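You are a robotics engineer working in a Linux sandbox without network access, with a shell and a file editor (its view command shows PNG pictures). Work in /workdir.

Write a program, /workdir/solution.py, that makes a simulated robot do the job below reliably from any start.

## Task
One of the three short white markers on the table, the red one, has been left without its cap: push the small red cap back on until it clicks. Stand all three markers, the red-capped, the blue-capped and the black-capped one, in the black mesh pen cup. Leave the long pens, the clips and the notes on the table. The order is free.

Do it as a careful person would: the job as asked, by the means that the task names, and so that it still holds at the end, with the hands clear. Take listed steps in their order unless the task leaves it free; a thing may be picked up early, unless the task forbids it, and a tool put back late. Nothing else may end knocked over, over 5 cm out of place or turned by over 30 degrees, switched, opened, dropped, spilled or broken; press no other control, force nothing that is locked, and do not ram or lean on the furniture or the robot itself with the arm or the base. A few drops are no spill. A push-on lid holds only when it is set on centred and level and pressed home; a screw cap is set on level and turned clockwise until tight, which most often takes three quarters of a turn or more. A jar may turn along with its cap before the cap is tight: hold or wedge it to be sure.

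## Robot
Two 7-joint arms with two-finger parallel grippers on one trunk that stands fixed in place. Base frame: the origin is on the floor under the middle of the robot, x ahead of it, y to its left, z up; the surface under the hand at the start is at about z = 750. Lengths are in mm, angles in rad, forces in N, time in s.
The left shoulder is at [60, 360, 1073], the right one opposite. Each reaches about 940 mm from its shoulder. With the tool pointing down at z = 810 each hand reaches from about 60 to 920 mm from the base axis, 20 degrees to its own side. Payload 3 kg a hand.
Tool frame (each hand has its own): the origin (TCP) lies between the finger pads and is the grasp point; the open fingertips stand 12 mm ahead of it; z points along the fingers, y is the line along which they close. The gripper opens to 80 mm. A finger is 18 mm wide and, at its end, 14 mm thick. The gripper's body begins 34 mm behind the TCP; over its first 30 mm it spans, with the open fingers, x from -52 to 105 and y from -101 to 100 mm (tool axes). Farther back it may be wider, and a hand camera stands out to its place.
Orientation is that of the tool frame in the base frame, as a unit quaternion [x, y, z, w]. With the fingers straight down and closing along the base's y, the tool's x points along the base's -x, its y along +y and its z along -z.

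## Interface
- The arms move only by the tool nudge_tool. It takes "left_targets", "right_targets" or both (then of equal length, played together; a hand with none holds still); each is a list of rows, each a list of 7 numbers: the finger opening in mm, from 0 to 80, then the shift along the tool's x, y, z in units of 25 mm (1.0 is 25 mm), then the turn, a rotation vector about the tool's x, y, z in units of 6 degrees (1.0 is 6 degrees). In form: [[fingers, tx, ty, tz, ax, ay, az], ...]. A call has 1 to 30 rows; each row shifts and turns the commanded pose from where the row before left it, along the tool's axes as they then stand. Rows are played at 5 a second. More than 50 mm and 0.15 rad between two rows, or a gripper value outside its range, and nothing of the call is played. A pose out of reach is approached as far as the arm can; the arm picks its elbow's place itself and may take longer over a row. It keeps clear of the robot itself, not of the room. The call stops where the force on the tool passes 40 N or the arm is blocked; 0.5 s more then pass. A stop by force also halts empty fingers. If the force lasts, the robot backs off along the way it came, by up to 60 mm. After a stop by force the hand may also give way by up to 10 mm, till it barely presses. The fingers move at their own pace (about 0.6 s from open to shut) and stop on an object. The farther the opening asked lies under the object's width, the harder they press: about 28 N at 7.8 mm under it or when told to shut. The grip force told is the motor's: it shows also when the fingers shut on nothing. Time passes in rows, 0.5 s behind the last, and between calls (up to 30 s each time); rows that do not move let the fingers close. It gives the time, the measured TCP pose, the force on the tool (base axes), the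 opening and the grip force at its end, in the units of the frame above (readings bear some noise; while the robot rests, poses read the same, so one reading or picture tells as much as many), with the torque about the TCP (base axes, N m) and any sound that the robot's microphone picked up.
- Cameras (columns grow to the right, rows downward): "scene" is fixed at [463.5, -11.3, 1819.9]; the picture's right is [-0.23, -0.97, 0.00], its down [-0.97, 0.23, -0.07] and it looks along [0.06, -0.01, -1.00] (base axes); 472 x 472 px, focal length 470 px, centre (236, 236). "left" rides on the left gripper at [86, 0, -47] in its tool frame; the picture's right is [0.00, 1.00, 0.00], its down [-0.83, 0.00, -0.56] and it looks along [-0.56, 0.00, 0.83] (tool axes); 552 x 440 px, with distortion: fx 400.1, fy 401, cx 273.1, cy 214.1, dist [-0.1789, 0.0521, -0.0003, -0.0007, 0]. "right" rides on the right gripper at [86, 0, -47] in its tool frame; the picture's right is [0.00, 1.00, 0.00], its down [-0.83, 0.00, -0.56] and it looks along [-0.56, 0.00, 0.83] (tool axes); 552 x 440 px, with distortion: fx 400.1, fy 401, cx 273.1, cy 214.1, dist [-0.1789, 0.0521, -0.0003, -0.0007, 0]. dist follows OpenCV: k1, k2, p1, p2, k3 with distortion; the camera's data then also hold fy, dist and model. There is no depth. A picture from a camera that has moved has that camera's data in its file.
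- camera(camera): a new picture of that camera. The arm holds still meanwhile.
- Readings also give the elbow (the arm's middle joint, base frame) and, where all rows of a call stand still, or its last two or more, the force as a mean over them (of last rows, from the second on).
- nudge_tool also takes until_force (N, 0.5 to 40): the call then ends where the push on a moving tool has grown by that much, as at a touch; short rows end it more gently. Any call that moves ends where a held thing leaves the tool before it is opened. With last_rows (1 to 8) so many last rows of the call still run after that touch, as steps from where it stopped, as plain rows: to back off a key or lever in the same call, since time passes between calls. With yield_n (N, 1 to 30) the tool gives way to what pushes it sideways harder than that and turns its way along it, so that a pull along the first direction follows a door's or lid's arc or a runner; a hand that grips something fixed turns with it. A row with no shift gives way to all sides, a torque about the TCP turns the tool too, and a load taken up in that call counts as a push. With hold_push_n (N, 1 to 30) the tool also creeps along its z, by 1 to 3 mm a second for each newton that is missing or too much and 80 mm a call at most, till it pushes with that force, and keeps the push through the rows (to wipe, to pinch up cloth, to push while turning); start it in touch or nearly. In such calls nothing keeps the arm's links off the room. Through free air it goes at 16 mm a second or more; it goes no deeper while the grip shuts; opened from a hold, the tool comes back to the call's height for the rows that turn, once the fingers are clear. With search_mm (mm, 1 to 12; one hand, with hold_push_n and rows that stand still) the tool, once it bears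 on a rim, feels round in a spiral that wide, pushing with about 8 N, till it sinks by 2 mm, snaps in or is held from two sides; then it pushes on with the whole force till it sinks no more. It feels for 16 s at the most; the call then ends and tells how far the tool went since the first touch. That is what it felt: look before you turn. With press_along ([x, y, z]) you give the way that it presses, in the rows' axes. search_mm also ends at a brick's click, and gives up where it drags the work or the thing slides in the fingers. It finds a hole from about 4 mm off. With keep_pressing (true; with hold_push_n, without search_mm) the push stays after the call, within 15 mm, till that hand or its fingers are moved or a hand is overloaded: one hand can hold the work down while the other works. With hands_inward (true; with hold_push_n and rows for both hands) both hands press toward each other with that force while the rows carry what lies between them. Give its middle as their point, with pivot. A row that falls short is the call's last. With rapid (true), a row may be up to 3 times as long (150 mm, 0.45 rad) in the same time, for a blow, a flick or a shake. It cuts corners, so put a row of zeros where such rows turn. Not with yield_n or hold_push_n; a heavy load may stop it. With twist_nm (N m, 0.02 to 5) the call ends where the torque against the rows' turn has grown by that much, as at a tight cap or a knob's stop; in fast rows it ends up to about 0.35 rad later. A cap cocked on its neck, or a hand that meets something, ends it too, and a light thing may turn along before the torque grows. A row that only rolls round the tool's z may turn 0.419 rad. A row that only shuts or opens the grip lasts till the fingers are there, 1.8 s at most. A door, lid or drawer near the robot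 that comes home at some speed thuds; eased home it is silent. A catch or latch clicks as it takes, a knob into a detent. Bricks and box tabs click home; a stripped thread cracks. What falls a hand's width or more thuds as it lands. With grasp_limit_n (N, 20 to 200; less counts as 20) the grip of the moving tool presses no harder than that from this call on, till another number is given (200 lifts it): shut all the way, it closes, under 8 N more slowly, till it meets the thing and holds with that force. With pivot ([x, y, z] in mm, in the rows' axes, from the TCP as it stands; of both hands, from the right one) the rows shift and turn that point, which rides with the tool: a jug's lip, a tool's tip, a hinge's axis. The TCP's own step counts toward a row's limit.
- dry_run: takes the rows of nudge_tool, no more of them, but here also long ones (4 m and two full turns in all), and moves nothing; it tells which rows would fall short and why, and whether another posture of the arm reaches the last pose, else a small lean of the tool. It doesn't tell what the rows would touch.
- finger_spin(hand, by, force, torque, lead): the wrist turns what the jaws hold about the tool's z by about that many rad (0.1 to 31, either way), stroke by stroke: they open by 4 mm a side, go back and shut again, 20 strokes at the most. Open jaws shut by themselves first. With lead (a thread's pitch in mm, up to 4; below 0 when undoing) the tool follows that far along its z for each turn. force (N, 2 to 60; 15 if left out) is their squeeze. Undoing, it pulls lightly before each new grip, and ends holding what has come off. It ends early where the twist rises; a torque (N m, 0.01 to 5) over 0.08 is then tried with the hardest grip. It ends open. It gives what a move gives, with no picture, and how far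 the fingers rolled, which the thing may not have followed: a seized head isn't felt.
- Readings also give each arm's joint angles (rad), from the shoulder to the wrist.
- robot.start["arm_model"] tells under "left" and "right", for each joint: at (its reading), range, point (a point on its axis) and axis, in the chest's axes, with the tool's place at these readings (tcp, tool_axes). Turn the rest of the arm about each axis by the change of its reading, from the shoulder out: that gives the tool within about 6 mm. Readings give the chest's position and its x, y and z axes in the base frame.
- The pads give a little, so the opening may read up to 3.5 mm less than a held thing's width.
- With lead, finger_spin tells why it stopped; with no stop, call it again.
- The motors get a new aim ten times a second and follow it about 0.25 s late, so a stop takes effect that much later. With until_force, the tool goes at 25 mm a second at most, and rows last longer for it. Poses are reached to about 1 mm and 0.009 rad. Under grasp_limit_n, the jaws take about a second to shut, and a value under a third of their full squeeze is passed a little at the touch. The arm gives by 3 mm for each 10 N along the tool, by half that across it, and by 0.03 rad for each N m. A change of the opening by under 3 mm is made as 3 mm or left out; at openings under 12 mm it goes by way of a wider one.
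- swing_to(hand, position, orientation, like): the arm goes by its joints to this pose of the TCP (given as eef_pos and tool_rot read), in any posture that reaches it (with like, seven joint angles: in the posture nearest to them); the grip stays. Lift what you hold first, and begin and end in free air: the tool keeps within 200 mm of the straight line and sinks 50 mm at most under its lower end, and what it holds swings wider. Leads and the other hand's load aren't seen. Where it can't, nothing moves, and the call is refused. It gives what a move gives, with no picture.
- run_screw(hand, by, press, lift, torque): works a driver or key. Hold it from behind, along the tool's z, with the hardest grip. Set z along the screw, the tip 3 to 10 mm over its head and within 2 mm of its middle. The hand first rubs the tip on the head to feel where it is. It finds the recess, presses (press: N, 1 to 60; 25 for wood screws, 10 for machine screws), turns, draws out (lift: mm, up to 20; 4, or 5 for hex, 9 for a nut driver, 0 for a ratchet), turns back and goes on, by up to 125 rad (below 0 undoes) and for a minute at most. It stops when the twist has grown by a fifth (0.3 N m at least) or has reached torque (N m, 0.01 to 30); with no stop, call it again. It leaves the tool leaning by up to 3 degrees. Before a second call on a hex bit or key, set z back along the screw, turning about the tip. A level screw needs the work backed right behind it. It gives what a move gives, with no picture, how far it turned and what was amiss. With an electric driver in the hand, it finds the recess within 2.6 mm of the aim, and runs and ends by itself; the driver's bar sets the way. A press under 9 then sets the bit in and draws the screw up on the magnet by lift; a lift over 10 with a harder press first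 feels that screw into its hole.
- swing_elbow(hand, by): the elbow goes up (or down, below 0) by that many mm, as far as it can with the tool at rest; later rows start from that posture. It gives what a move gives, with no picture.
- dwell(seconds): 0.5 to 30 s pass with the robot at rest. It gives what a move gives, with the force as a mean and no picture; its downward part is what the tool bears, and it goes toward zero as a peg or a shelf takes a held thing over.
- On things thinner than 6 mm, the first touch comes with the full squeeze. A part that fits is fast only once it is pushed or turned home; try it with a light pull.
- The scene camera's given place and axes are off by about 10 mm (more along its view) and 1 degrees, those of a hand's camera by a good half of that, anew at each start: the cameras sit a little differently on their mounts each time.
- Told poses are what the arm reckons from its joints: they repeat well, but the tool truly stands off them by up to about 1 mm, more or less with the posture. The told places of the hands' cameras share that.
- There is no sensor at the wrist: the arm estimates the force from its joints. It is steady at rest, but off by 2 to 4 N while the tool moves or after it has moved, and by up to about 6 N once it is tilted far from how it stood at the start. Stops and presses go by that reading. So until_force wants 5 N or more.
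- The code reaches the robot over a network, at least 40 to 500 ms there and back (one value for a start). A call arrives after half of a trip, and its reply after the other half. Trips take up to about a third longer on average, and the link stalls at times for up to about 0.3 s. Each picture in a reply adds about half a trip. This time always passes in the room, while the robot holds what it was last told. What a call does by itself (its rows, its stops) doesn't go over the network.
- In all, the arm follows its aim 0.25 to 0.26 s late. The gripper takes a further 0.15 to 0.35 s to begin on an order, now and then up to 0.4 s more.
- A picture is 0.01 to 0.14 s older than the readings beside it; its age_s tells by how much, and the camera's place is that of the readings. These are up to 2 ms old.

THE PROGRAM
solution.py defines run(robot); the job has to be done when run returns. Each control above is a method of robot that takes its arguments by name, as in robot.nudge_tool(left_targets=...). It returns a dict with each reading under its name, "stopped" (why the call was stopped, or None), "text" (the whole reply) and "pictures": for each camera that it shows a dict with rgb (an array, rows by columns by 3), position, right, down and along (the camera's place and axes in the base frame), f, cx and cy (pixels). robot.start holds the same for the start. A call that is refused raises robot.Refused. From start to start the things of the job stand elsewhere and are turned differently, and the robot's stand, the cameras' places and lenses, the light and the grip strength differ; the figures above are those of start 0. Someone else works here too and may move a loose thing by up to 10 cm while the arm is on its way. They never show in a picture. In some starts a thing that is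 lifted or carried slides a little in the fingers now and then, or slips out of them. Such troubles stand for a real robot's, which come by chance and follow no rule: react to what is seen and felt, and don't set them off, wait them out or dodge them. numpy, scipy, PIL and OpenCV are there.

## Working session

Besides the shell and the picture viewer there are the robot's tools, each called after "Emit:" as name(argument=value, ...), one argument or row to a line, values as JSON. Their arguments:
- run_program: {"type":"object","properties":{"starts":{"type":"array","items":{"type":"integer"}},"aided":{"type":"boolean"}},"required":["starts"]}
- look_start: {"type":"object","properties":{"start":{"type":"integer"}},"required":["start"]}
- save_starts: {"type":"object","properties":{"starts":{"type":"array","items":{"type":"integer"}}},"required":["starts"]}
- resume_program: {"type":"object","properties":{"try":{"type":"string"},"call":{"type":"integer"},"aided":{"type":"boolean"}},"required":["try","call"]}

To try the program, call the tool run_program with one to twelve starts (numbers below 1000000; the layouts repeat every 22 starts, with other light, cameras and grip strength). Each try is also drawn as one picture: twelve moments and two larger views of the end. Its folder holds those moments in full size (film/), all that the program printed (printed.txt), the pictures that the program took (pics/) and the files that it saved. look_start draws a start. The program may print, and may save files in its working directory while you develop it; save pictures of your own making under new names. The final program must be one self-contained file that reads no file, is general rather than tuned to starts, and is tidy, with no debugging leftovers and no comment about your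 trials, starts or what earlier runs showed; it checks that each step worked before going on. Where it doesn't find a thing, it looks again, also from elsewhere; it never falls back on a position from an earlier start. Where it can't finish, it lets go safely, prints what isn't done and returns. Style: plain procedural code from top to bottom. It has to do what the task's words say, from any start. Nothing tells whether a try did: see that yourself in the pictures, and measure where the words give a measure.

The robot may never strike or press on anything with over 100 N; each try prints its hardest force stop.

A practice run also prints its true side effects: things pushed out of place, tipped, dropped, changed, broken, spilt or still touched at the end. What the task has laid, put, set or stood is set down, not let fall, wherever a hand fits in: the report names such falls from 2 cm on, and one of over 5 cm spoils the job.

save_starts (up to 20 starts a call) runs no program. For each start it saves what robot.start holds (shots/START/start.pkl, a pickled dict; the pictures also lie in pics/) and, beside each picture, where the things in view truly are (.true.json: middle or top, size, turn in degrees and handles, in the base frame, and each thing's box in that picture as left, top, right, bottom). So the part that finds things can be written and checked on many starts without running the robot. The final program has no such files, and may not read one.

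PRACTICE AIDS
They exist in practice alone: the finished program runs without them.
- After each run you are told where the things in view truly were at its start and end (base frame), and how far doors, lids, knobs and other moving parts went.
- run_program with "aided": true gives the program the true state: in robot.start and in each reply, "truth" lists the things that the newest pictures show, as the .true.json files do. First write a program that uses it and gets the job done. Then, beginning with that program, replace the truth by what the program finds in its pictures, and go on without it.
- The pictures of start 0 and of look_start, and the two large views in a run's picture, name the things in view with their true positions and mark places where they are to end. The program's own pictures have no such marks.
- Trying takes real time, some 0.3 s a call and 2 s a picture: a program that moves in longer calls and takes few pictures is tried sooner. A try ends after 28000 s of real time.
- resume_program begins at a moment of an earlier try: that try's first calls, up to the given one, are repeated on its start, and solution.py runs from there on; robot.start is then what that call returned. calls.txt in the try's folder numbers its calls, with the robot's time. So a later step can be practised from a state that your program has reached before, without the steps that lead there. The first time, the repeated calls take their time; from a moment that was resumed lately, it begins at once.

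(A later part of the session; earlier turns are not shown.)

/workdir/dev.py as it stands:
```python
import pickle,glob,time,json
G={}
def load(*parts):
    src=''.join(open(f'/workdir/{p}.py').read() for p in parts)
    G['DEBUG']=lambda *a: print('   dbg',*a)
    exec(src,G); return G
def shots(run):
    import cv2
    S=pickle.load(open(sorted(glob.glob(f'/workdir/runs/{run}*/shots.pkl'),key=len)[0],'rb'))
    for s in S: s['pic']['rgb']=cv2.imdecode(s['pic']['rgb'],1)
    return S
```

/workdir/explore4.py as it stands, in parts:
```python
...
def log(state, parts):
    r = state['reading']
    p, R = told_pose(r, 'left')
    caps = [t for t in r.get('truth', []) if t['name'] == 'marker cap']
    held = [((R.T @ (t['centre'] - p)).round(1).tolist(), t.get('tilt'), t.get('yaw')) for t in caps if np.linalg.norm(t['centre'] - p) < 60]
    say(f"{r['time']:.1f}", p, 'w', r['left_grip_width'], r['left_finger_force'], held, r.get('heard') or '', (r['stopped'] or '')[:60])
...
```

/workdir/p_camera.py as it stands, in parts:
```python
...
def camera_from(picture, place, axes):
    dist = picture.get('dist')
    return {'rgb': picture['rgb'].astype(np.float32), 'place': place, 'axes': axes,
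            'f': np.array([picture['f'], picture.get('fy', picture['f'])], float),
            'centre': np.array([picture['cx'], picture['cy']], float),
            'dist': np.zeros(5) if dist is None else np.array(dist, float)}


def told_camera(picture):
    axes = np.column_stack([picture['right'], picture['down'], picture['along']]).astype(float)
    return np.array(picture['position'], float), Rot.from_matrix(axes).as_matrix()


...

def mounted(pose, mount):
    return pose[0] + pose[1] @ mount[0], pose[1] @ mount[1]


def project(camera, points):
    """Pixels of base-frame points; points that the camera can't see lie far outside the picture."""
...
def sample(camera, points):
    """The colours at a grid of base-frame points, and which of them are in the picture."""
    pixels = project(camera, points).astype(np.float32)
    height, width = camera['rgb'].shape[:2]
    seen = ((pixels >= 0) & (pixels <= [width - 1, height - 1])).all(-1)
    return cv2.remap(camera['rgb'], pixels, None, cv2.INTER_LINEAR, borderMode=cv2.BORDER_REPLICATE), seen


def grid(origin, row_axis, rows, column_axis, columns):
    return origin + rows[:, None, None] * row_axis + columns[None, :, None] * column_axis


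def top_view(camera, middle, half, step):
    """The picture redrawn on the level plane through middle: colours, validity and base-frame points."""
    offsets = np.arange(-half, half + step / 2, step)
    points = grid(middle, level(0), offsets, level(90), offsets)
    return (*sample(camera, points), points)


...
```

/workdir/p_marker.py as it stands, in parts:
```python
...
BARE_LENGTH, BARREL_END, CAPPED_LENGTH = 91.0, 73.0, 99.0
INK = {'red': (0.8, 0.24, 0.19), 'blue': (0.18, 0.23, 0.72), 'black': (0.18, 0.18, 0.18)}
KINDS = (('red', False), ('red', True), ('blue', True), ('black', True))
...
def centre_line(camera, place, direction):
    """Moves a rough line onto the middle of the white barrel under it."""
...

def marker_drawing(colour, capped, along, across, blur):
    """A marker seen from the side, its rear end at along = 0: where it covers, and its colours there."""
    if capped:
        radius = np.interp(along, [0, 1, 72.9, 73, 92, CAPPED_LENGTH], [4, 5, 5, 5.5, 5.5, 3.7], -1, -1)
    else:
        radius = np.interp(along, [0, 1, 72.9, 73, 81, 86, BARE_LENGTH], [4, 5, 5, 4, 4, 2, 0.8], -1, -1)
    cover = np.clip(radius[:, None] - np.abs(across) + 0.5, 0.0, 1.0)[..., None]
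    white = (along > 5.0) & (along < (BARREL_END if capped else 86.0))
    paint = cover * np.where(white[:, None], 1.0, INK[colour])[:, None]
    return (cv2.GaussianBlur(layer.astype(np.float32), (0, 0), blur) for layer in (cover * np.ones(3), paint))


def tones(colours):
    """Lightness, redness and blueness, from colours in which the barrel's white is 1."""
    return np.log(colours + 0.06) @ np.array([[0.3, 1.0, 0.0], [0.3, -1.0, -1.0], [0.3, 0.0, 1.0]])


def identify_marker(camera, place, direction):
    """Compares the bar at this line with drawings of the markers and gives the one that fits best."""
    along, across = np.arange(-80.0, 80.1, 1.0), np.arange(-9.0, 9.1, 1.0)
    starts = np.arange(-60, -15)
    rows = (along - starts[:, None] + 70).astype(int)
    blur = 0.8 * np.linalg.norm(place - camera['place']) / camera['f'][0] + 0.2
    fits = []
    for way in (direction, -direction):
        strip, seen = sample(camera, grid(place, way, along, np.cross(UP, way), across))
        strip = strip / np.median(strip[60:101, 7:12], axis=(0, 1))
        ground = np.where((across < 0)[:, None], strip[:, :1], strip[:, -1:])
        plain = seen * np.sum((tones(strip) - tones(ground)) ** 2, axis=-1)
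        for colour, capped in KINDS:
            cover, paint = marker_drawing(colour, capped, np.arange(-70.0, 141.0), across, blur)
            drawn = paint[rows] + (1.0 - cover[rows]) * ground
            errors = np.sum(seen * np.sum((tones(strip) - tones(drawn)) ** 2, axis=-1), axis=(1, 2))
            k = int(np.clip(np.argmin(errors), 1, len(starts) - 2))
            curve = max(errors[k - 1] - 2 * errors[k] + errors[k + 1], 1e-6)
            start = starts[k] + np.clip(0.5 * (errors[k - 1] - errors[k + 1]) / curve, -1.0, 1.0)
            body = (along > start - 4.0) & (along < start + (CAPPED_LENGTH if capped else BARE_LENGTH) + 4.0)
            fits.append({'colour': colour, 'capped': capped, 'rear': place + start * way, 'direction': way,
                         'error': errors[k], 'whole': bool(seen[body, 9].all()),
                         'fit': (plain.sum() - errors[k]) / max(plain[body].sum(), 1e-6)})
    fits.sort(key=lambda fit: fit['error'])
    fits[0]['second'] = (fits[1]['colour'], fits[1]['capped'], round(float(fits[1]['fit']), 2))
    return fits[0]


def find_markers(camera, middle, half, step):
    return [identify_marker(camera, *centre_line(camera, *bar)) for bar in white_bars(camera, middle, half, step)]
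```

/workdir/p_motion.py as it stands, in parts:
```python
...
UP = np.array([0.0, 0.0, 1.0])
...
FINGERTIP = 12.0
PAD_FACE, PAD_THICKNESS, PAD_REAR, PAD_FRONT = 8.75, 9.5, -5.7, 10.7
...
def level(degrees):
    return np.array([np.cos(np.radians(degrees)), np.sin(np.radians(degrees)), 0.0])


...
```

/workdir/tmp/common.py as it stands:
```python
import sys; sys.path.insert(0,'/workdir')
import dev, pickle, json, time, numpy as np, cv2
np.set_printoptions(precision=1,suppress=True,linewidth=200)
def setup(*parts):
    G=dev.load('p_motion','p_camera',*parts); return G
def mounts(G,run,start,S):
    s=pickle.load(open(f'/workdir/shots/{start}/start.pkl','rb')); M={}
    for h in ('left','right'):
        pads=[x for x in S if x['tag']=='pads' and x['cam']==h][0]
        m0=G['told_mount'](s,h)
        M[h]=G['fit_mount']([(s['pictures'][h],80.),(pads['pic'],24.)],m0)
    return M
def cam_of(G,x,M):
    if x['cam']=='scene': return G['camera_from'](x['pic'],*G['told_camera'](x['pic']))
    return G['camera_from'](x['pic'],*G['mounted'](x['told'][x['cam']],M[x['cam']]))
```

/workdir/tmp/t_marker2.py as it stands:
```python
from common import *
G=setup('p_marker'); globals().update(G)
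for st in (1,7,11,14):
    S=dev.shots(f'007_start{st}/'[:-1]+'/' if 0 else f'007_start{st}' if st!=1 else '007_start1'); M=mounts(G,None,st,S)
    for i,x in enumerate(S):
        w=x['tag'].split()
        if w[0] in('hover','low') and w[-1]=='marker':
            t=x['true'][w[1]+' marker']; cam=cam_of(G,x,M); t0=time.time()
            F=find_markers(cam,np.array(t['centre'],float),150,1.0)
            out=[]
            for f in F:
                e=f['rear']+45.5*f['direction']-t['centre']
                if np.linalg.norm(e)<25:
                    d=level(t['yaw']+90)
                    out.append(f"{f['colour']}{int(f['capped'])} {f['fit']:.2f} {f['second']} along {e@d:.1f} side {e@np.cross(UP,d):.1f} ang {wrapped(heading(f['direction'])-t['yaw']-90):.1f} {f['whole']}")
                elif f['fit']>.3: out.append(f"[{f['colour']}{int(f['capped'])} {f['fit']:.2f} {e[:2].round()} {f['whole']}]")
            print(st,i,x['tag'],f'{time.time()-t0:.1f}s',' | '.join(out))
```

```bash
cd /workdir/tmp; cat > t_prof.py <<'EOF'
from common import *
G=setup('p_marker'); G['DEBUG']=lambda *a:None; globals().update(G)
np.set_printoptions(precision=2,suppress=True,linewidth=200)
for st in (1,7,11,14):
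    S=dev.shots(f'007_start{st}'); M=mounts(G,None,st,S)
    for i,x in enumerate(S):
        w=x['tag'].split()
        if w[0] in('hover','low') and w[-1]=='marker' and (w[1]=='black' or (w[0]=='hover' and st in (1,14))):
            t=x['true'][w[1]+' marker']; cam=cam_of(G,x,M); d=level(t['yaw']+90); c=np.array(t['centre'],float)
            c,d=centre_line(cam,c,d)
            strip,_=sample(cam,grid(c-47*d,d,np.arange(-30,120.),np.cross(UP,d),np.arange(-16,16.1,1.)))
            white=np.median(strip[50:90,14:19],axis=(0,1)); strip/=white
            print(st,x['tag'],white, 'plug',strip[31:34,15:18].mean((0,1)),'cap',strip[110:124,13:20].mean((0,1)))
            if w[1]=='black':
              for n,a,b in (('rear ',12,26),('barrel',60,80),('cap  ',110,124)): print('   ',n,strip[a:b,::2].mean((0,2)))
EOF
python t_prof.py
```

```text
1 hover red marker [203.45 205.86 191.52] plug [0.94 0.28 0.24] cap [0.73 0.6  0.59]
1 hover blue marker [193.97 196.72 183.39] plug [0.2  0.31 0.76] cap [0.27 0.38 0.9 ]
1 hover black marker [188.63 192.05 180.25] plug [0.17 0.17 0.17] cap [0.27 0.28 0.28]
    rear  [0.34 0.34 0.33 0.33 0.33 0.32 0.32 0.32 0.32 0.33 0.33 0.33 0.32 0.33 0.33 0.33 0.33]
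    barrel [0.34 0.33 0.32 0.3  0.27 0.22 1.05 1.08 1.   0.89 0.73 0.14 0.2  0.25 0.27 0.28 0.29]
    cap   [0.35 0.34 0.33 0.3  0.27 0.24 0.35 0.4  0.22 0.19 0.11 0.16 0.22 0.26 0.29 0.31 0.31]
1 low black marker [171.   174.91 165.45] plug [0.19 0.2  0.2 ] cap [0.3  0.31 0.31]
    rear  [0.32 0.31 0.31 0.31 0.31 0.3  0.3  0.3  0.29 0.29 0.3  0.3  0.31 0.31 0.31 0.3  0.3 ]
    barrel [0.34 0.34 0.33 0.32 0.3  0.27 1.09 1.12 1.02 0.87 0.64 0.15 0.21 0.25 0.27 0.29 0.3 ]
    cap   [0.38 0.37 0.36 0.34 0.32 0.31 0.37 0.47 0.23 0.21 0.1  0.17 0.24 0.27 0.3  0.32 0.33]
7 hover black marker [249.17 250.41 246.35] plug [0.35 0.32 0.29] cap [0.27 0.28 0.3 ]
    rear  [0.36 0.37 0.36 0.36 0.36 0.36 0.36 0.35 0.35 0.35 0.35 0.35 0.35 0.35 0.36 0.35 0.36]
    barrel [0.35 0.35 0.33 0.31 0.28 0.23 1.02 1.02 1.   0.85 0.67 0.17 0.23 0.27 0.29 0.31 0.32]
    cap   [0.36 0.35 0.34 0.31 0.27 0.25 0.34 0.42 0.23 0.21 0.13 0.16 0.21 0.25 0.29 0.32 0.34]
7 low black marker [224.48 230.16 228.92] plug [0.22 0.22 0.21] cap [0.29 0.29 0.31]
    rear  [0.35 0.35 0.34 0.34 0.34 0.33 0.33 0.33 0.32 0.32 0.33 0.32 0.33 0.33 0.33 0.33 0.32]
    barrel [0.34 0.35 0.34 0.32 0.3  0.28 1.02 1.09 1.02 0.85 0.62 0.18 0.24 0.26 0.29 0.3  0.31]
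    cap   [0.36 0.36 0.34 0.32 0.3  0.28 0.3  0.47 0.24 0.2  0.11 0.16 0.23 0.26 0.29 0.31 0.33]
11 hover black marker [215.57 230.97 236.12] plug [0.18 0.19 0.2 ] cap [0.29 0.3  0.31]
    rear  [0.35 0.35 0.34 0.34 0.34 0.34 0.34 0.34 0.34 0.35 0.35 0.35 0.35 0.35 0.35 0.36 0.36]
    barrel [0.34 0.34 0.33 0.31 0.28 0.24 1.06 1.08 1.   0.86 0.66 0.16 0.21 0.26 0.29 0.3  0.31]
    cap   [0.36 0.36 0.34 0.32 0.29 0.27 0.3  0.44 0.26 0.2  0.13 0.16 0.21 0.26 0.3  0.32 0.33]
11 low black marker [193.79 209.59 212.78] plug [0.26 0.27 0.29] cap [0.3  0.31 0.32]
    rear  [0.32 0.32 0.32 0.31 0.31 0.31 0.3  0.3  0.3  0.3  0.3  0.31 0.31 0.31 0.31 0.31 0.31]
    barrel [0.34 0.34 0.33 0.32 0.31 0.28 1.05 1.1  1.02 0.85 0.63 0.15 0.23 0.26 0.28 0.3  0.31]
    cap   [0.38 0.37 0.36 0.35 0.33 0.31 0.31 0.5  0.25 0.19 0.11 0.17 0.24 0.27 0.3  0.32 0.33]
14 hover red marker [180.45 177.33 172.67] plug [0.93 0.29 0.25] cap [0.72 0.59 0.57]
14 hover blue marker [176.25 174.7  171.02] plug [0.22 0.32 0.77] cap [0.24 0.34 0.84]
14 hover black marker [158.55 155.78 150.61] plug [0.27 0.24 0.23] cap [0.27 0.28 0.29]
    rear  [0.33 0.33 0.32 0.33 0.33 0.32 0.33 0.33 0.33 0.33 0.33 0.33 0.33 0.33 0.34 0.33 0.34]
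    barrel [0.31 0.3  0.29 0.28 0.24 0.21 0.93 1.02 1.   0.91 0.74 0.18 0.21 0.25 0.27 0.28 0.29]
    cap   [0.34 0.33 0.32 0.3  0.26 0.23 0.27 0.39 0.23 0.24 0.1  0.15 0.19 0.24 0.28 0.29 0.3 ]
14 low black marker [173.47 172.43 170.02] plug [0.26 0.26 0.26] cap [0.3  0.31 0.32]
    rear  [0.26 0.26 0.26 0.24 0.22 0.24 0.28 0.3  0.3  0.31 0.31 0.3  0.31 0.31 0.31 0.31 0.31]
    barrel [0.3  0.3  0.28 0.28 0.25 0.22 0.85 1.03 1.02 0.94 0.76 0.2  0.22 0.24 0.26 0.27 0.27]
    cap   [0.33 0.32 0.31 0.28 0.24 0.24 0.19 0.41 0.32 0.27 0.14 0.24 0.27 0.29 0.3  0.31 0.32]
```

```bash
cd /workdir; python - <<'EOF'
s=open('p_marker.py').read()
s=s.replace("""            drawn = paint[rows] + (1.0 - cover[rows]) * ground
""","""            paint, behind = paint[rows], (1.0 - cover[rows]) * ground
            shade = np.sum((strip - behind) * paint, axis=-1) / (np.sum(paint ** 2, axis=-1) + 1e-6)
            drawn = behind + paint * np.clip(shade, 0.6, 1.6)[..., None]
""")
s=s.replace("INK = {'red': (0.8, 0.24, 0.19), 'blue': (0.18, 0.23, 0.72), 'black': (0.18, 0.18, 0.18)}","INK = {'red': (0.85, 0.24, 0.2), 'blue': (0.2, 0.29, 0.75), 'black': (0.24, 0.24, 0.24)}")
s=s.replace("round(float(fits[1]['fit']), 2)","round(float(fits[1]['fit']), 3)")
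open('p_marker.py','w').write(s)
s=open('p_camera.py').read()
s=s.replace("""    height, width = camera['rgb'].shape[:2]
    seen = ((pixels >= 0) & (pixels <= [width - 1, height - 1])).all(-1)
""","""    seen = ((pixels >= 0) & (pixels <= camera['limit'])).all(-1)
""")
s=s.replace("""            'dist': np.zeros(5) if dist is None else np.array(dist, float)}
""","""            'dist': np.zeros(5) if dist is None else np.array(dist, float),
            'limit': np.array(picture['rgb'].shape[1::-1]) - 1.0}


def hand_camera(picture, pose, mount):
    \"\"\"A hand's camera, its view limited to what lies beyond the fingertips.\"\"\"
    camera = camera_from(picture, pose[0] + pose[1] @ mount[0], pose[1] @ mount[1])
    fingertip = pose[0] + pose[1] @ [PAD_FACE, 0.0, FINGERTIP + 1.5]
    camera['limit'][1] = min(camera['limit'][1], project(camera, fingertip)[1])
    return camera
""")
s=s.replace("""def mounted(pose, mount):
    return pose[0] + pose[1] @ mount[0], pose[1] @ mount[1]


""","")
open('p_camera.py','w').write(s)
s=open('tmp/common.py').read()
s=s.replace("G['camera_from'](x['pic'],*G['mounted'](x['told'][x['cam']],M[x['cam']]))","G['hand_camera'](x['pic'],x['told'][x['cam']],M[x['cam']])")
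open('tmp/common.py','w').write(s)
EOF
cd tmp; python t_marker2.py | grep -v dbg | cut -c1-200; cd ..; python tmp/t_marker.py | sed "s/\['red', 'blue', 'black'\]//" | sed -E 's/\| \[[a-z]+ 0\.[0-7][^|]*//g' | cut -c1-200
```

```text
1 4 hover red marker 0.2s red0 0.94 ('red', False, 0.883) along -1.1 side -0.4 ang 0.0 True
1 5 low red marker 0.2s red0 0.95 ('black', True, 0.89) along -0.4 side -0.0 ang -0.1 False
1 21 hover blue marker 0.2s blue1 0.96 ('black', True, 0.726) along -0.8 side -0.4 ang 0.0 True
1 22 low blue marker 0.2s blue1 0.96 ('blue', True, 0.835) along -1.3 side -0.2 ang 0.1 False
1 31 hover black marker 0.2s black1 0.96 ('black', True, 0.954) along -1.4 side -0.4 ang 0.0 True
1 32 low black marker 0.2s black1 0.96 ('black', True, 0.964) along -1.6 side -0.1 ang 0.0 False
7 4 hover red marker 0.2s red0 0.94 ('red', False, 0.885) along 0.9 side -0.0 ang -0.1 True
7 5 low red marker 0.2s red0 0.96 ('black', True, 0.907) along -0.8 side 0.1 ang -0.2 False
7 21 hover blue marker 0.2s blue1 0.96 ('black', True, 0.729) along 0.1 side -0.2 ang 0.1 True
7 22 low blue marker 0.2s blue1 0.97 ('blue', True, 0.805) along -1.7 side -0.3 ang -0.0 False
7 31 hover black marker 0.2s black1 0.96 ('black', True, 0.957) along 1.1 side 0.4 ang -0.1 True
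7 32 low black marker 0.2s black1 0.97 ('black', True, 0.969) along -1.3 side 0.4 ang 0.0 False
11 4 hover red marker 0.2s red0 0.94 ('red', False, 0.882) along -0.7 side 0.5 ang -0.1 True
11 5 low red marker 0.2s red0 0.96 ('red', False, 0.88) along 0.1 side 0.7 ang -0.1 False
11 17 hover blue marker 0.2s blue1 0.96 ('black', True, 0.719) along -1.2 side 0.5 ang -0.0 True
11 18 low blue marker 0.2s blue1 0.96 ('blue', True, 0.85) along -1.3 side 0.8 ang 0.0 False
11 27 hover black marker 0.2s black1 0.96 ('black', True, 0.96) along -2.0 side 1.1 ang -0.4 True
11 28 low black marker 0.2s black1 0.97 ('black', True, 0.967) along -1.8 side 0.4 ang 0.0 False
14 4 hover red marker 0.2s red0 0.95 ('red', False, 0.901) along -1.1 side 0.4 ang 0.0 True
14 5 low red marker 0.2s red0 0.96 ('red', False, 0.9) along -1.5 side 0.3 ang -0.1 False
14 17 hover blue marker 0.3s blue1 0.97 ('black', True, 0.813) along -0.9 side -0.4 ang 0.0 True | [red0 0.94 [ -3. -94.] False]
14 18 low blue marker 0.2s blue1 0.96 ('blue', True, 0.869) along -2.5 side -0.2 ang 0.1 False
14 27 hover black marker 0.2s black1 0.97 ('black', True, 0.969) along -0.2 side -0.7 ang 0.0 True
14 28 low black marker 0.2s black1 0.98 ('black', True, 0.981) along -1.6 side -0.9 ang 0.2 False
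0  1.2s 9 [red 0.80 [ 358. -372.]] | black:bla1 1.00 e10 a0 | blue:blu1 0.99 e9 a0 | red:red0 0.98 e12 a-0 | [red 0.81 [ 347. -379.]] | [red 0.86 [ 772. -281.]] | [bla 0.89 [693. -55.]] 
1  1.0s 8 red:red0 0.98 e37 a0 | blue:blu1 0.99 e28 a-0 | black:bla1 1.00 e28 a0 | [red 0.89 [ 323. -294.]] | [red 0.86 [ 346. -286.]] | [bla 0.93 [722. -82.]] 
2  1.7s 12 blue:blu1 0.92 e17 a-0 | black:bla1 0.95 e13 a0 | red:red0 0.94 e20 a1 | [red 0.84 [ 618. -223.]] | [bla 0.80 [644. -49.]] | [red 0.86 [289. -85.]] | [bla 0.83 [716. -89.]] 
3  1.5s 11 [red 0.74 [ 402. -344.]] | black:bla1 0.98 e2 a-1 | blue:blu1 0.98 e3 a-0 | !!red:bla1 0.88 e15 a179 | [red 0.90 [ 774. -324.]] | [bla 0.81 [ 773. -290.]] | [bla 0.90 [948. 263.]] | [bla 0.
4  0.9s 7 red:red0 0.96 e11 a-1 | blue:blu1 0.98 e15 a-1 | black:bla1 0.98 e14 a-1 | [bla 0.90 [ 410. -270.]] | [bla 0.83 [649. -60.]] 
5  1.3s 10 [red 0.85 [ 375. -366.]] | blue:blu1 0.99 e11 a-1 | black:bla1 0.99 e13 a-1 | red:red0 0.98 e17 a-1 | [red 0.83 [ 385. -360.]] | [bla 0.95 [ 753. -277.]] | [bla 0.86 [ 756. -304.]] | [bla 0
6  0.9s 7 black:bla1 0.98 e20 a1 | blue:blu1 0.98 e23 a0 | red:red0 0.97 e26 a1 | [bla 0.88 [719. -69.]] | !!red:bla1 0.78 e42 a43
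7  1.2s 9 blue:blu1 0.97 e18 a1 | black:bla1 0.97 e12 a1 | red:red0 0.96 e22 a1 | [bla 0.89 [ 893. -290.]] 
8  0.6s 5 red:red0 0.98 e18 a-1 | blue:blu1 0.99 e19 a-2 | black:bla1 0.99 e13 a-2 | [bla 0.89 [ 680. -119.]] 
9  0.7s 6 red:red0 0.97 e31 a-0 | black:bla1 0.98 e34 a-1 | blue:blu1 0.99 e31 a-1 | [bla 0.83 [714. -91.]]
10  1.1s 11 black:bla1 0.99 e14 a1 | blue:blu1 0.98 e18 a1 | red:red0 0.96 e15 a2 | [bla 0.85 [ 710. -119.]] | [red 0.89 [ 283. -288.]] | [bla 0.95 [497. 307.]] | !!red:bla1 0.73 e44 a42 | [bla 0.89 [
11  1.0s 9 black:bla1 0.98 e7 a-1 | red:red0 0.97 e14 a-1 | blue:blu1 0.98 e8 a-0 | [bla 0.90 [414. 387.]] | [red 0.84 [250. 391.]] | [bla 0.86 [685. -14.]] 
12  0.6s 6 red:red0 0.98 e6 a0 | black:bla1 0.98 e16 a180 | blue:blu1 0.99 e7 a1 | [red 0.91 [272. 108.]] 
13  0.9s 9 red:red0 0.97 e11 a0 | blue:blu1 0.99 e9 a0 | black:bla1 0.99 e11 a-0 | [bla 0.85 [ 272. -232.]] | [bla 0.88 [686. -14.]]
14  0.5s 5 red:red0 0.98 e6 a-1 | black:bla1 0.99 e8 a-1 | blue:blu1 0.99 e5 a-2 | [bla 0.89 [ 703. -115.]] 
15  0.6s 6 [red 0.82 [ 511. -295.]] | black:bla1 0.99 e35 a-2 | blue:blu1 0.99 e33 a-0 | [red 0.81 [ 517. -292.]] | [red 0.92 [ 898. -253.]] | red:red0 0.96 e28 a179
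16  0.9s 10 red:red0 0.98 e27 a1 | black:bla1 0.99 e20 a0 | blue:blu1 0.99 e21 a1 | [red 0.88 [ 423. -342.]] | [bla 0.93 [ 427. -305.]] | [bla 0.80 [251. 190.]]
17  0.9s 9 black:bla1 0.99 e9 a1 | blue:blu1 0.99 e8 a1 | red:red0 0.98 e11 a0 | [red 0.94 [753. 313.]] | [red 0.84 [ 248. -362.]] | [red 0.90 [749. 268.]] | [bla 0.85 [718. -45.]] | [bla 0.95 [645.  
18  0.6s 6 blue:blu1 0.98 e22 a1 | black:bla1 0.99 e17 a1 | red:red0 0.97 e25 a1 | [red 0.92 [ 290. -306.]] | [bla 0.93 [710. -79.]] 
19  0.8s 8 red:red0 0.99 e26 a-1 | black:bla1 1.00 e27 a-0 | blue:blu1 0.99 e27 a-0 | [bla 0.90 [672. -55.]] 
```

```bash
cd /workdir; python - <<'EOF'
s=open('p_marker.py').read()
a=s.index('def marker_drawing'); b=s.index('def find_markers')
s=s[:a]+'''def marker_drawing(colour, capped, along, across, blur):
    """A marker from above, its rear end at along = 0: its colours, and how much of the ground's light remains."""
    if capped:
        radius = np.interp(along, [0, 1, 72.9, 73, 92, CAPPED_LENGTH], [4, 5, 5, 5.5, 5.5, 3.7], -1, -1)
    else:
        radius = np.interp(along, [0, 1, 72.9, 73, 81, 86, BARE_LENGTH], [4, 5, 5, 4, 4, 2, 0.8], -1, -1)
    cover = np.clip(radius[:, None] - np.abs(across) + 0.5, 0.0, 1.0)
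    white = (along > 5.0) & (along < (BARREL_END if capped else 86.0))
    paint = cover[..., None] * np.where(white[:, None], 1.0, INK[colour])[:, None]
    light = (1.0 - cover) * (1.0 - 0.7 * cv2.GaussianBlur(cover, (0, 0), 4.0))
    return cv2.GaussianBlur(paint, (0, 0), blur), cv2.GaussianBlur(light, (0, 0), blur)[..., None]


def tones(colours):
    """Lightness, redness and blueness, from colours in which the barrel's white is 1."""
    return np.log(colours + 0.06) @ np.array([[0.3, 1.0, 0.0], [0.3, -1.0, -1.0], [0.3, 0.0, 1.0]])


def identify_marker(camera, place, direction):
    """Compares the bar at this line with drawings of the markers and gives the one that fits best."""
    along, across = np.arange(-80.0, 80.1, 1.0), np.arange(-14.0, 14.1, 1.0)
    inner = np.abs(across) <= 8.0
    starts = np.arange(-60, -15)
    rows = (along - starts[:, None] + 70).astype(int)
    blur = 0.8 * np.linalg.norm(place - camera['place']) / camera['f'][0] + 0.2
    fits = []
    for way in (direction, -direction):
        strip, seen = sample(camera, grid(place, way, along, np.cross(UP, way), across))
        strip = strip / np.median(strip[np.abs(along) <= 20.0][:, np.abs(across) <= 2.0], axis=(0, 1))
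        ground = np.where((strip[:, :1].sum(-1) < strip[:, -1:].sum(-1))[..., None], strip[:, :1], strip[:, -1:])
        found, seen = tones(strip[:, inner]), seen[:, inner]
        plain = np.sum(seen[..., None] * (found - tones(ground)) ** 2, axis=(1, 2))
        for colour, capped in KINDS:
            paint, light = marker_drawing(colour, capped, np.arange(-70.0, 141.0), across, blur)
            drawn = tones(paint[:, inner][rows] + light[:, inner][rows] * ground)
            errors = np.sum(seen[..., None] * (found - drawn) ** 2, axis=(1, 2, 3))
            k = int(np.clip(np.argmin(errors), 1, len(starts) - 2))
            curve = max(errors[k - 1] - 2 * errors[k] + errors[k + 1], 1e-6)
            start = starts[k] + np.clip(0.5 * (errors[k - 1] - errors[k + 1]) / curve, -1.0, 1.0)
            body = (along > start - 4.0) & (along < start + (CAPPED_LENGTH if capped else BARE_LENGTH) + 4.0)
            fits.append({'colour': colour, 'capped': capped, 'rear': place + start * way, 'direction': way,
                         'error': errors[k], 'whole': bool(seen[body].all()),
                         'fit': (plain.sum() - errors[k]) / max(plain[body].sum(), 1e-6)})
    fits.sort(key=lambda fit: fit['error'])
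    fits[0]['second'] = (fits[1]['colour'], fits[1]['capped'], round(float(fits[1]['fit']), 2))
    return fits[0]


'''+s[b:]
s=s.replace("'black': (0.24, 0.24, 0.24)}","'black': (0.21, 0.21, 0.21)}")
open('p_marker.py','w').write(s)
EOF
cd tmp; python t_marker2.py | grep -v dbg | grep hover | cut -c1-200; cd ..; python tmp/t_marker.py | sed "s/\['red', 'blue', 'black'\]//" | sed -E 's/\| \[[a-z]+ 0\.[0-6][^|]*//g' | cut -c1-200
```

```text
1 4 hover red marker 0.2s red0 0.89 ('red', False, 0.79) along -1.1 side -0.4 ang 0.0 True
1 21 hover blue marker 0.1s blue1 0.92 ('black', True, 0.61) along -0.8 side -0.4 ang 0.0 True
1 31 hover black marker 0.2s black1 0.90 ('black', True, 0.88) along -1.4 side -0.4 ang 0.0 True
7 4 hover red marker 0.2s red0 0.89 ('red', False, 0.78) along 0.9 side -0.0 ang -0.1 True
7 21 hover blue marker 0.2s blue1 0.92 ('black', True, 0.59) along 0.1 side -0.2 ang 0.1 True
7 31 hover black marker 0.2s black1 0.87 ('black', True, 0.83) along 1.1 side 0.4 ang -0.1 True
11 4 hover red marker 0.1s red0 0.89 ('red', False, 0.78) along -0.7 side 0.5 ang -0.1 True
11 17 hover blue marker 0.2s blue1 0.91 ('black', True, 0.59) along -1.2 side 0.5 ang -0.0 True
11 27 hover black marker 0.2s black1 0.88 ('black', True, 0.85) along -2.0 side 1.1 ang -0.4 True
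14 4 hover red marker 0.2s red0 0.90 ('red', False, 0.81) along -1.0 side 0.4 ang 0.0 True
14 17 hover blue marker 0.2s blue1 0.92 ('black', True, 0.64) along -1.0 side -0.4 ang 0.0 True | [red0 0.85 [ -3. -94.] False]
14 27 hover black marker 0.2s black1 0.92 ('black', True, 0.9) along -0.2 side -0.7 ang 0.0 True
0  0.6s 9 [red 0.67 [ 380. -360.]] | black:bla1 0.94 e10 a0 | blue:blu1 0.96 e9 a0 | red:red0 0.94 e12 a-0 | [red 0.70 [ 329. -389.]] 
1  0.6s 8 red:red0 0.94 e37 a0 | blue:blu1 0.97 e28 a-0 | black:bla1 0.96 e28 a0 
2  0.9s 12 blue:blu1 0.85 e18 a-0 | black:bla1 0.84 e13 a0 | red:red0 0.86 e20 a1 | [red 0.71 [ 621. -231.]] 
3  0.7s 11 [red 0.64 [ 421. -336.]] | black:bla1 0.90 e2 a-1 | blue:blu1 0.93 e3 a-0 | red:red0 0.88 e6 a-1 | [red 0.79 [ 774. -322.]] 
4  0.4s 7 red:red0 0.91 e11 a-1 | blue:blu1 0.95 e15 a-1 | black:bla1 0.89 e14 a-1 
5  0.6s 10 [red 0.71 [ 392. -357.]] | blue:blu1 0.96 e11 a-1 | black:bla1 0.95 e13 a-1 | red:red0 0.94 e17 a-1 | [red 0.72 [ 402. -352.]] | [red 0.72 [ 748. -265.]] | [red 0.76 [ 756. -311.]] | [red 0
6  0.4s 7 black:bla1 0.91 e20 a1 | blue:blu1 0.93 e23 a0 | red:red0 0.90 e26 a1 | red:red0 0.31 e43 a-137
7  0.5s 9 blue:blu1 0.92 e18 a1 | black:bla1 0.87 e12 a1 | red:red0 0.90 e22 a1 
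8  0.3s 5 red:red0 0.94 e18 a-1 | blue:blu1 0.96 e19 a-2 | black:bla1 0.94 e13 a-2 
9  0.4s 6 red:red0 0.92 e31 a-0 | black:bla1 0.93 e34 a-1 | blue:blu1 0.96 e31 a-1
10  0.5s 11 black:bla1 0.94 e14 a1 | blue:blu1 0.94 e18 a1 | red:red0 0.89 e15 a2 
11  0.5s 9 black:bla1 0.90 e7 a-1 | red:red0 0.92 e14 a-1 | blue:blu1 0.95 e8 a-0 
12  0.3s 6 red:red0 0.94 e6 a0 | !!black:red0 0.77 e5 a-0 | blue:blu1 0.95 e7 a1 
13  0.5s 9 red:red0 0.94 e11 a0 | blue:blu1 0.98 e9 a0 | black:bla1 0.95 e11 a-0 
14  0.3s 5 red:red0 0.96 e6 a-1 | black:bla1 0.95 e8 a-1 | blue:blu1 0.96 e5 a-2 
15  0.4s 6 [red 0.69 [ 494. -303.]] | black:bla1 0.95 e35 a-2 | blue:blu1 0.95 e33 a-0 | [red 0.71 [ 549. -278.]] | [red 0.85 [ 898. -252.]] | red:red0 0.87 e28 a-1
16  0.5s 10 red:red0 0.95 e27 a1 | black:bla1 0.96 e20 a0 | blue:blu1 0.97 e22 a1 
17  0.5s 9 black:bla1 0.94 e9 a1 | blue:blu1 0.96 e8 a1 | red:red0 0.91 e11 a0 | [red 0.85 [753. 313.]] 
18  0.3s 6 blue:blu1 0.94 e22 a1 | black:bla1 0.94 e17 a1 | red:red0 0.90 e25 a1 | [red 0.72 [ 301. -300.]] | [red 0.70 [ 695. -234.]]
19  0.5s 8 red:red0 0.96 e26 a-1 | black:bla1 0.95 e27 a-0 | blue:blu1 0.97 e27 a-0 
```

```bash
cd /workdir/tmp; cat > t_red.py <<'EOF'
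from common import *
G=setup('p_marker'); G['DEBUG']=lambda *a:None; globals().update(G)
np.set_printoptions(precision=2,suppress=True,linewidth=200)
def redness(c): return (c[...,0]-c[...,1:].max(-1))/(c[...,0]+20)
ims=[]
for k in range(20):
    s=pickle.load(open(f'/workdir/shots/{k}/start.pkl','rb'))
    p=s['pictures']['scene']; cam=camera_from(p,*told_camera(p))
    F=[f for f in find_markers(cam,np.array([640.,0]),400,2.0) if f['colour']=='blue'][0]
    c=F['rear']+45.5*F['direction']+[41,104,8]
    u,v=project(cam,c).round().astype(int); r=redness(cam['rgb'])
    w=r[v-6:v+7,u-6:u+7]; j=np.unravel_index(w.argmax(),w.shape)
    col,seen,pts=top_view(cam,np.array([640.,0,760]),330,2.0); rr=redness(col)
    rr[np.linalg.norm(pts-c,axis=-1)<30]=0; m=np.unravel_index(rr.argmax(),rr.shape)
    print(k,'cap',w.max().round(2),cam['rgb'][v-6+j[0],u-6+j[1]],'n>.45',(w>.45).sum(),' other',rr.max().round(2),pts[m][:2],col[m].round())
    ims.append(cv2.resize(p['rgb'][v-30:v+30,u-30:u+30,::-1],(180,180),interpolation=cv2.INTER_NEAREST))
cv2.imwrite('m.png',np.vstack([np.hstack(ims[i:i+10]) for i in (0,10)]))
EOF
python t_red.py
```

```text
0 cap 0.57 [202.  75.  64.] n>.45 15  other 0.35 [ 816. -186.] [151.  90.  85.]
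1 cap 0.6 [164.  54.  44.] n>.45 16  other 0.42 [ 848. -218.] [138.  71.  66.]
2 cap 0.6 [97. 27. 16.] n>.45 13  other 0.48 [ 696. -158.] [58. 21. 20.]
3 cap 0.74 [99. 11.  0.] n>.45 22  other 0.49 [ 698. -232.] [51. 16. 11.]
4 cap 0.68 [202.  52.  38.] n>.45 37  other 0.52 [ 760. -192.] [197.  84.  77.]
5 cap 0.61 [98. 26. 15.] n>.45 10  other 0.4 [ 750. -192.] [65. 31. 26.]
6 cap 0.61 [191.  62.  49.] n>.45 14  other 0.44 [ 844. -202.] [130.  64.  56.]
7 cap 0.83 [135.   7.   0.] n>.45 35  other 0.46 [ 746. -208.] [116.  54.  46.]
8 cap 0.71 [147.  28.  19.] n>.45 39  other 0.53 [ 800. -254.] [142.  56.  51.]
9 cap 0.73 [142.  24.  11.] n>.45 47  other 0.54 [ 834. -224.] [169.  67.  55.]
10 cap 0.74 [114.  15.   4.] n>.45 34  other 0.51 [ 832. -248.] [129.  53.  47.]
11 cap 0.67 [198.  53.  38.] n>.45 26  other 0.42 [ 626. -164.] [74. 35. 35.]
12 cap 0.7 [146.  30.  16.] n>.45 24  other 0.37 [ 734. -260.] [111.  63.  57.]
13 cap 0.67 [185.  47.  33.] n>.45 31  other 0.42 [ 810. -144.] [186.  99.  97.]
14 cap 0.7 [114.  20.  12.] n>.45 38  other 0.55 [ 824. -248.] [184.  71.  61.]
15 cap 0.62 [113.  31.  24.] n>.45 14  other 0.33 [ 628. -120.] [179. 114. 114.]
16 cap 0.69 [146.  32.  21.] n>.45 31  other 0.45 [ 814. -170.] [160.  79.  72.]
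17 cap 0.55 [92. 30. 25.] n>.45 9  other 0.35 [ 564. -188.] [34. 15. 14.]
18 cap 0.57 [156.  55.  43.] n>.45 12  other 0.43 [ 598. -280.] [53. 21. 19.]
19 cap 0.65 [181.  50.  34.] n>.45 30  other 0.45 [ 794. -188.] [164.  80.  72.]
```

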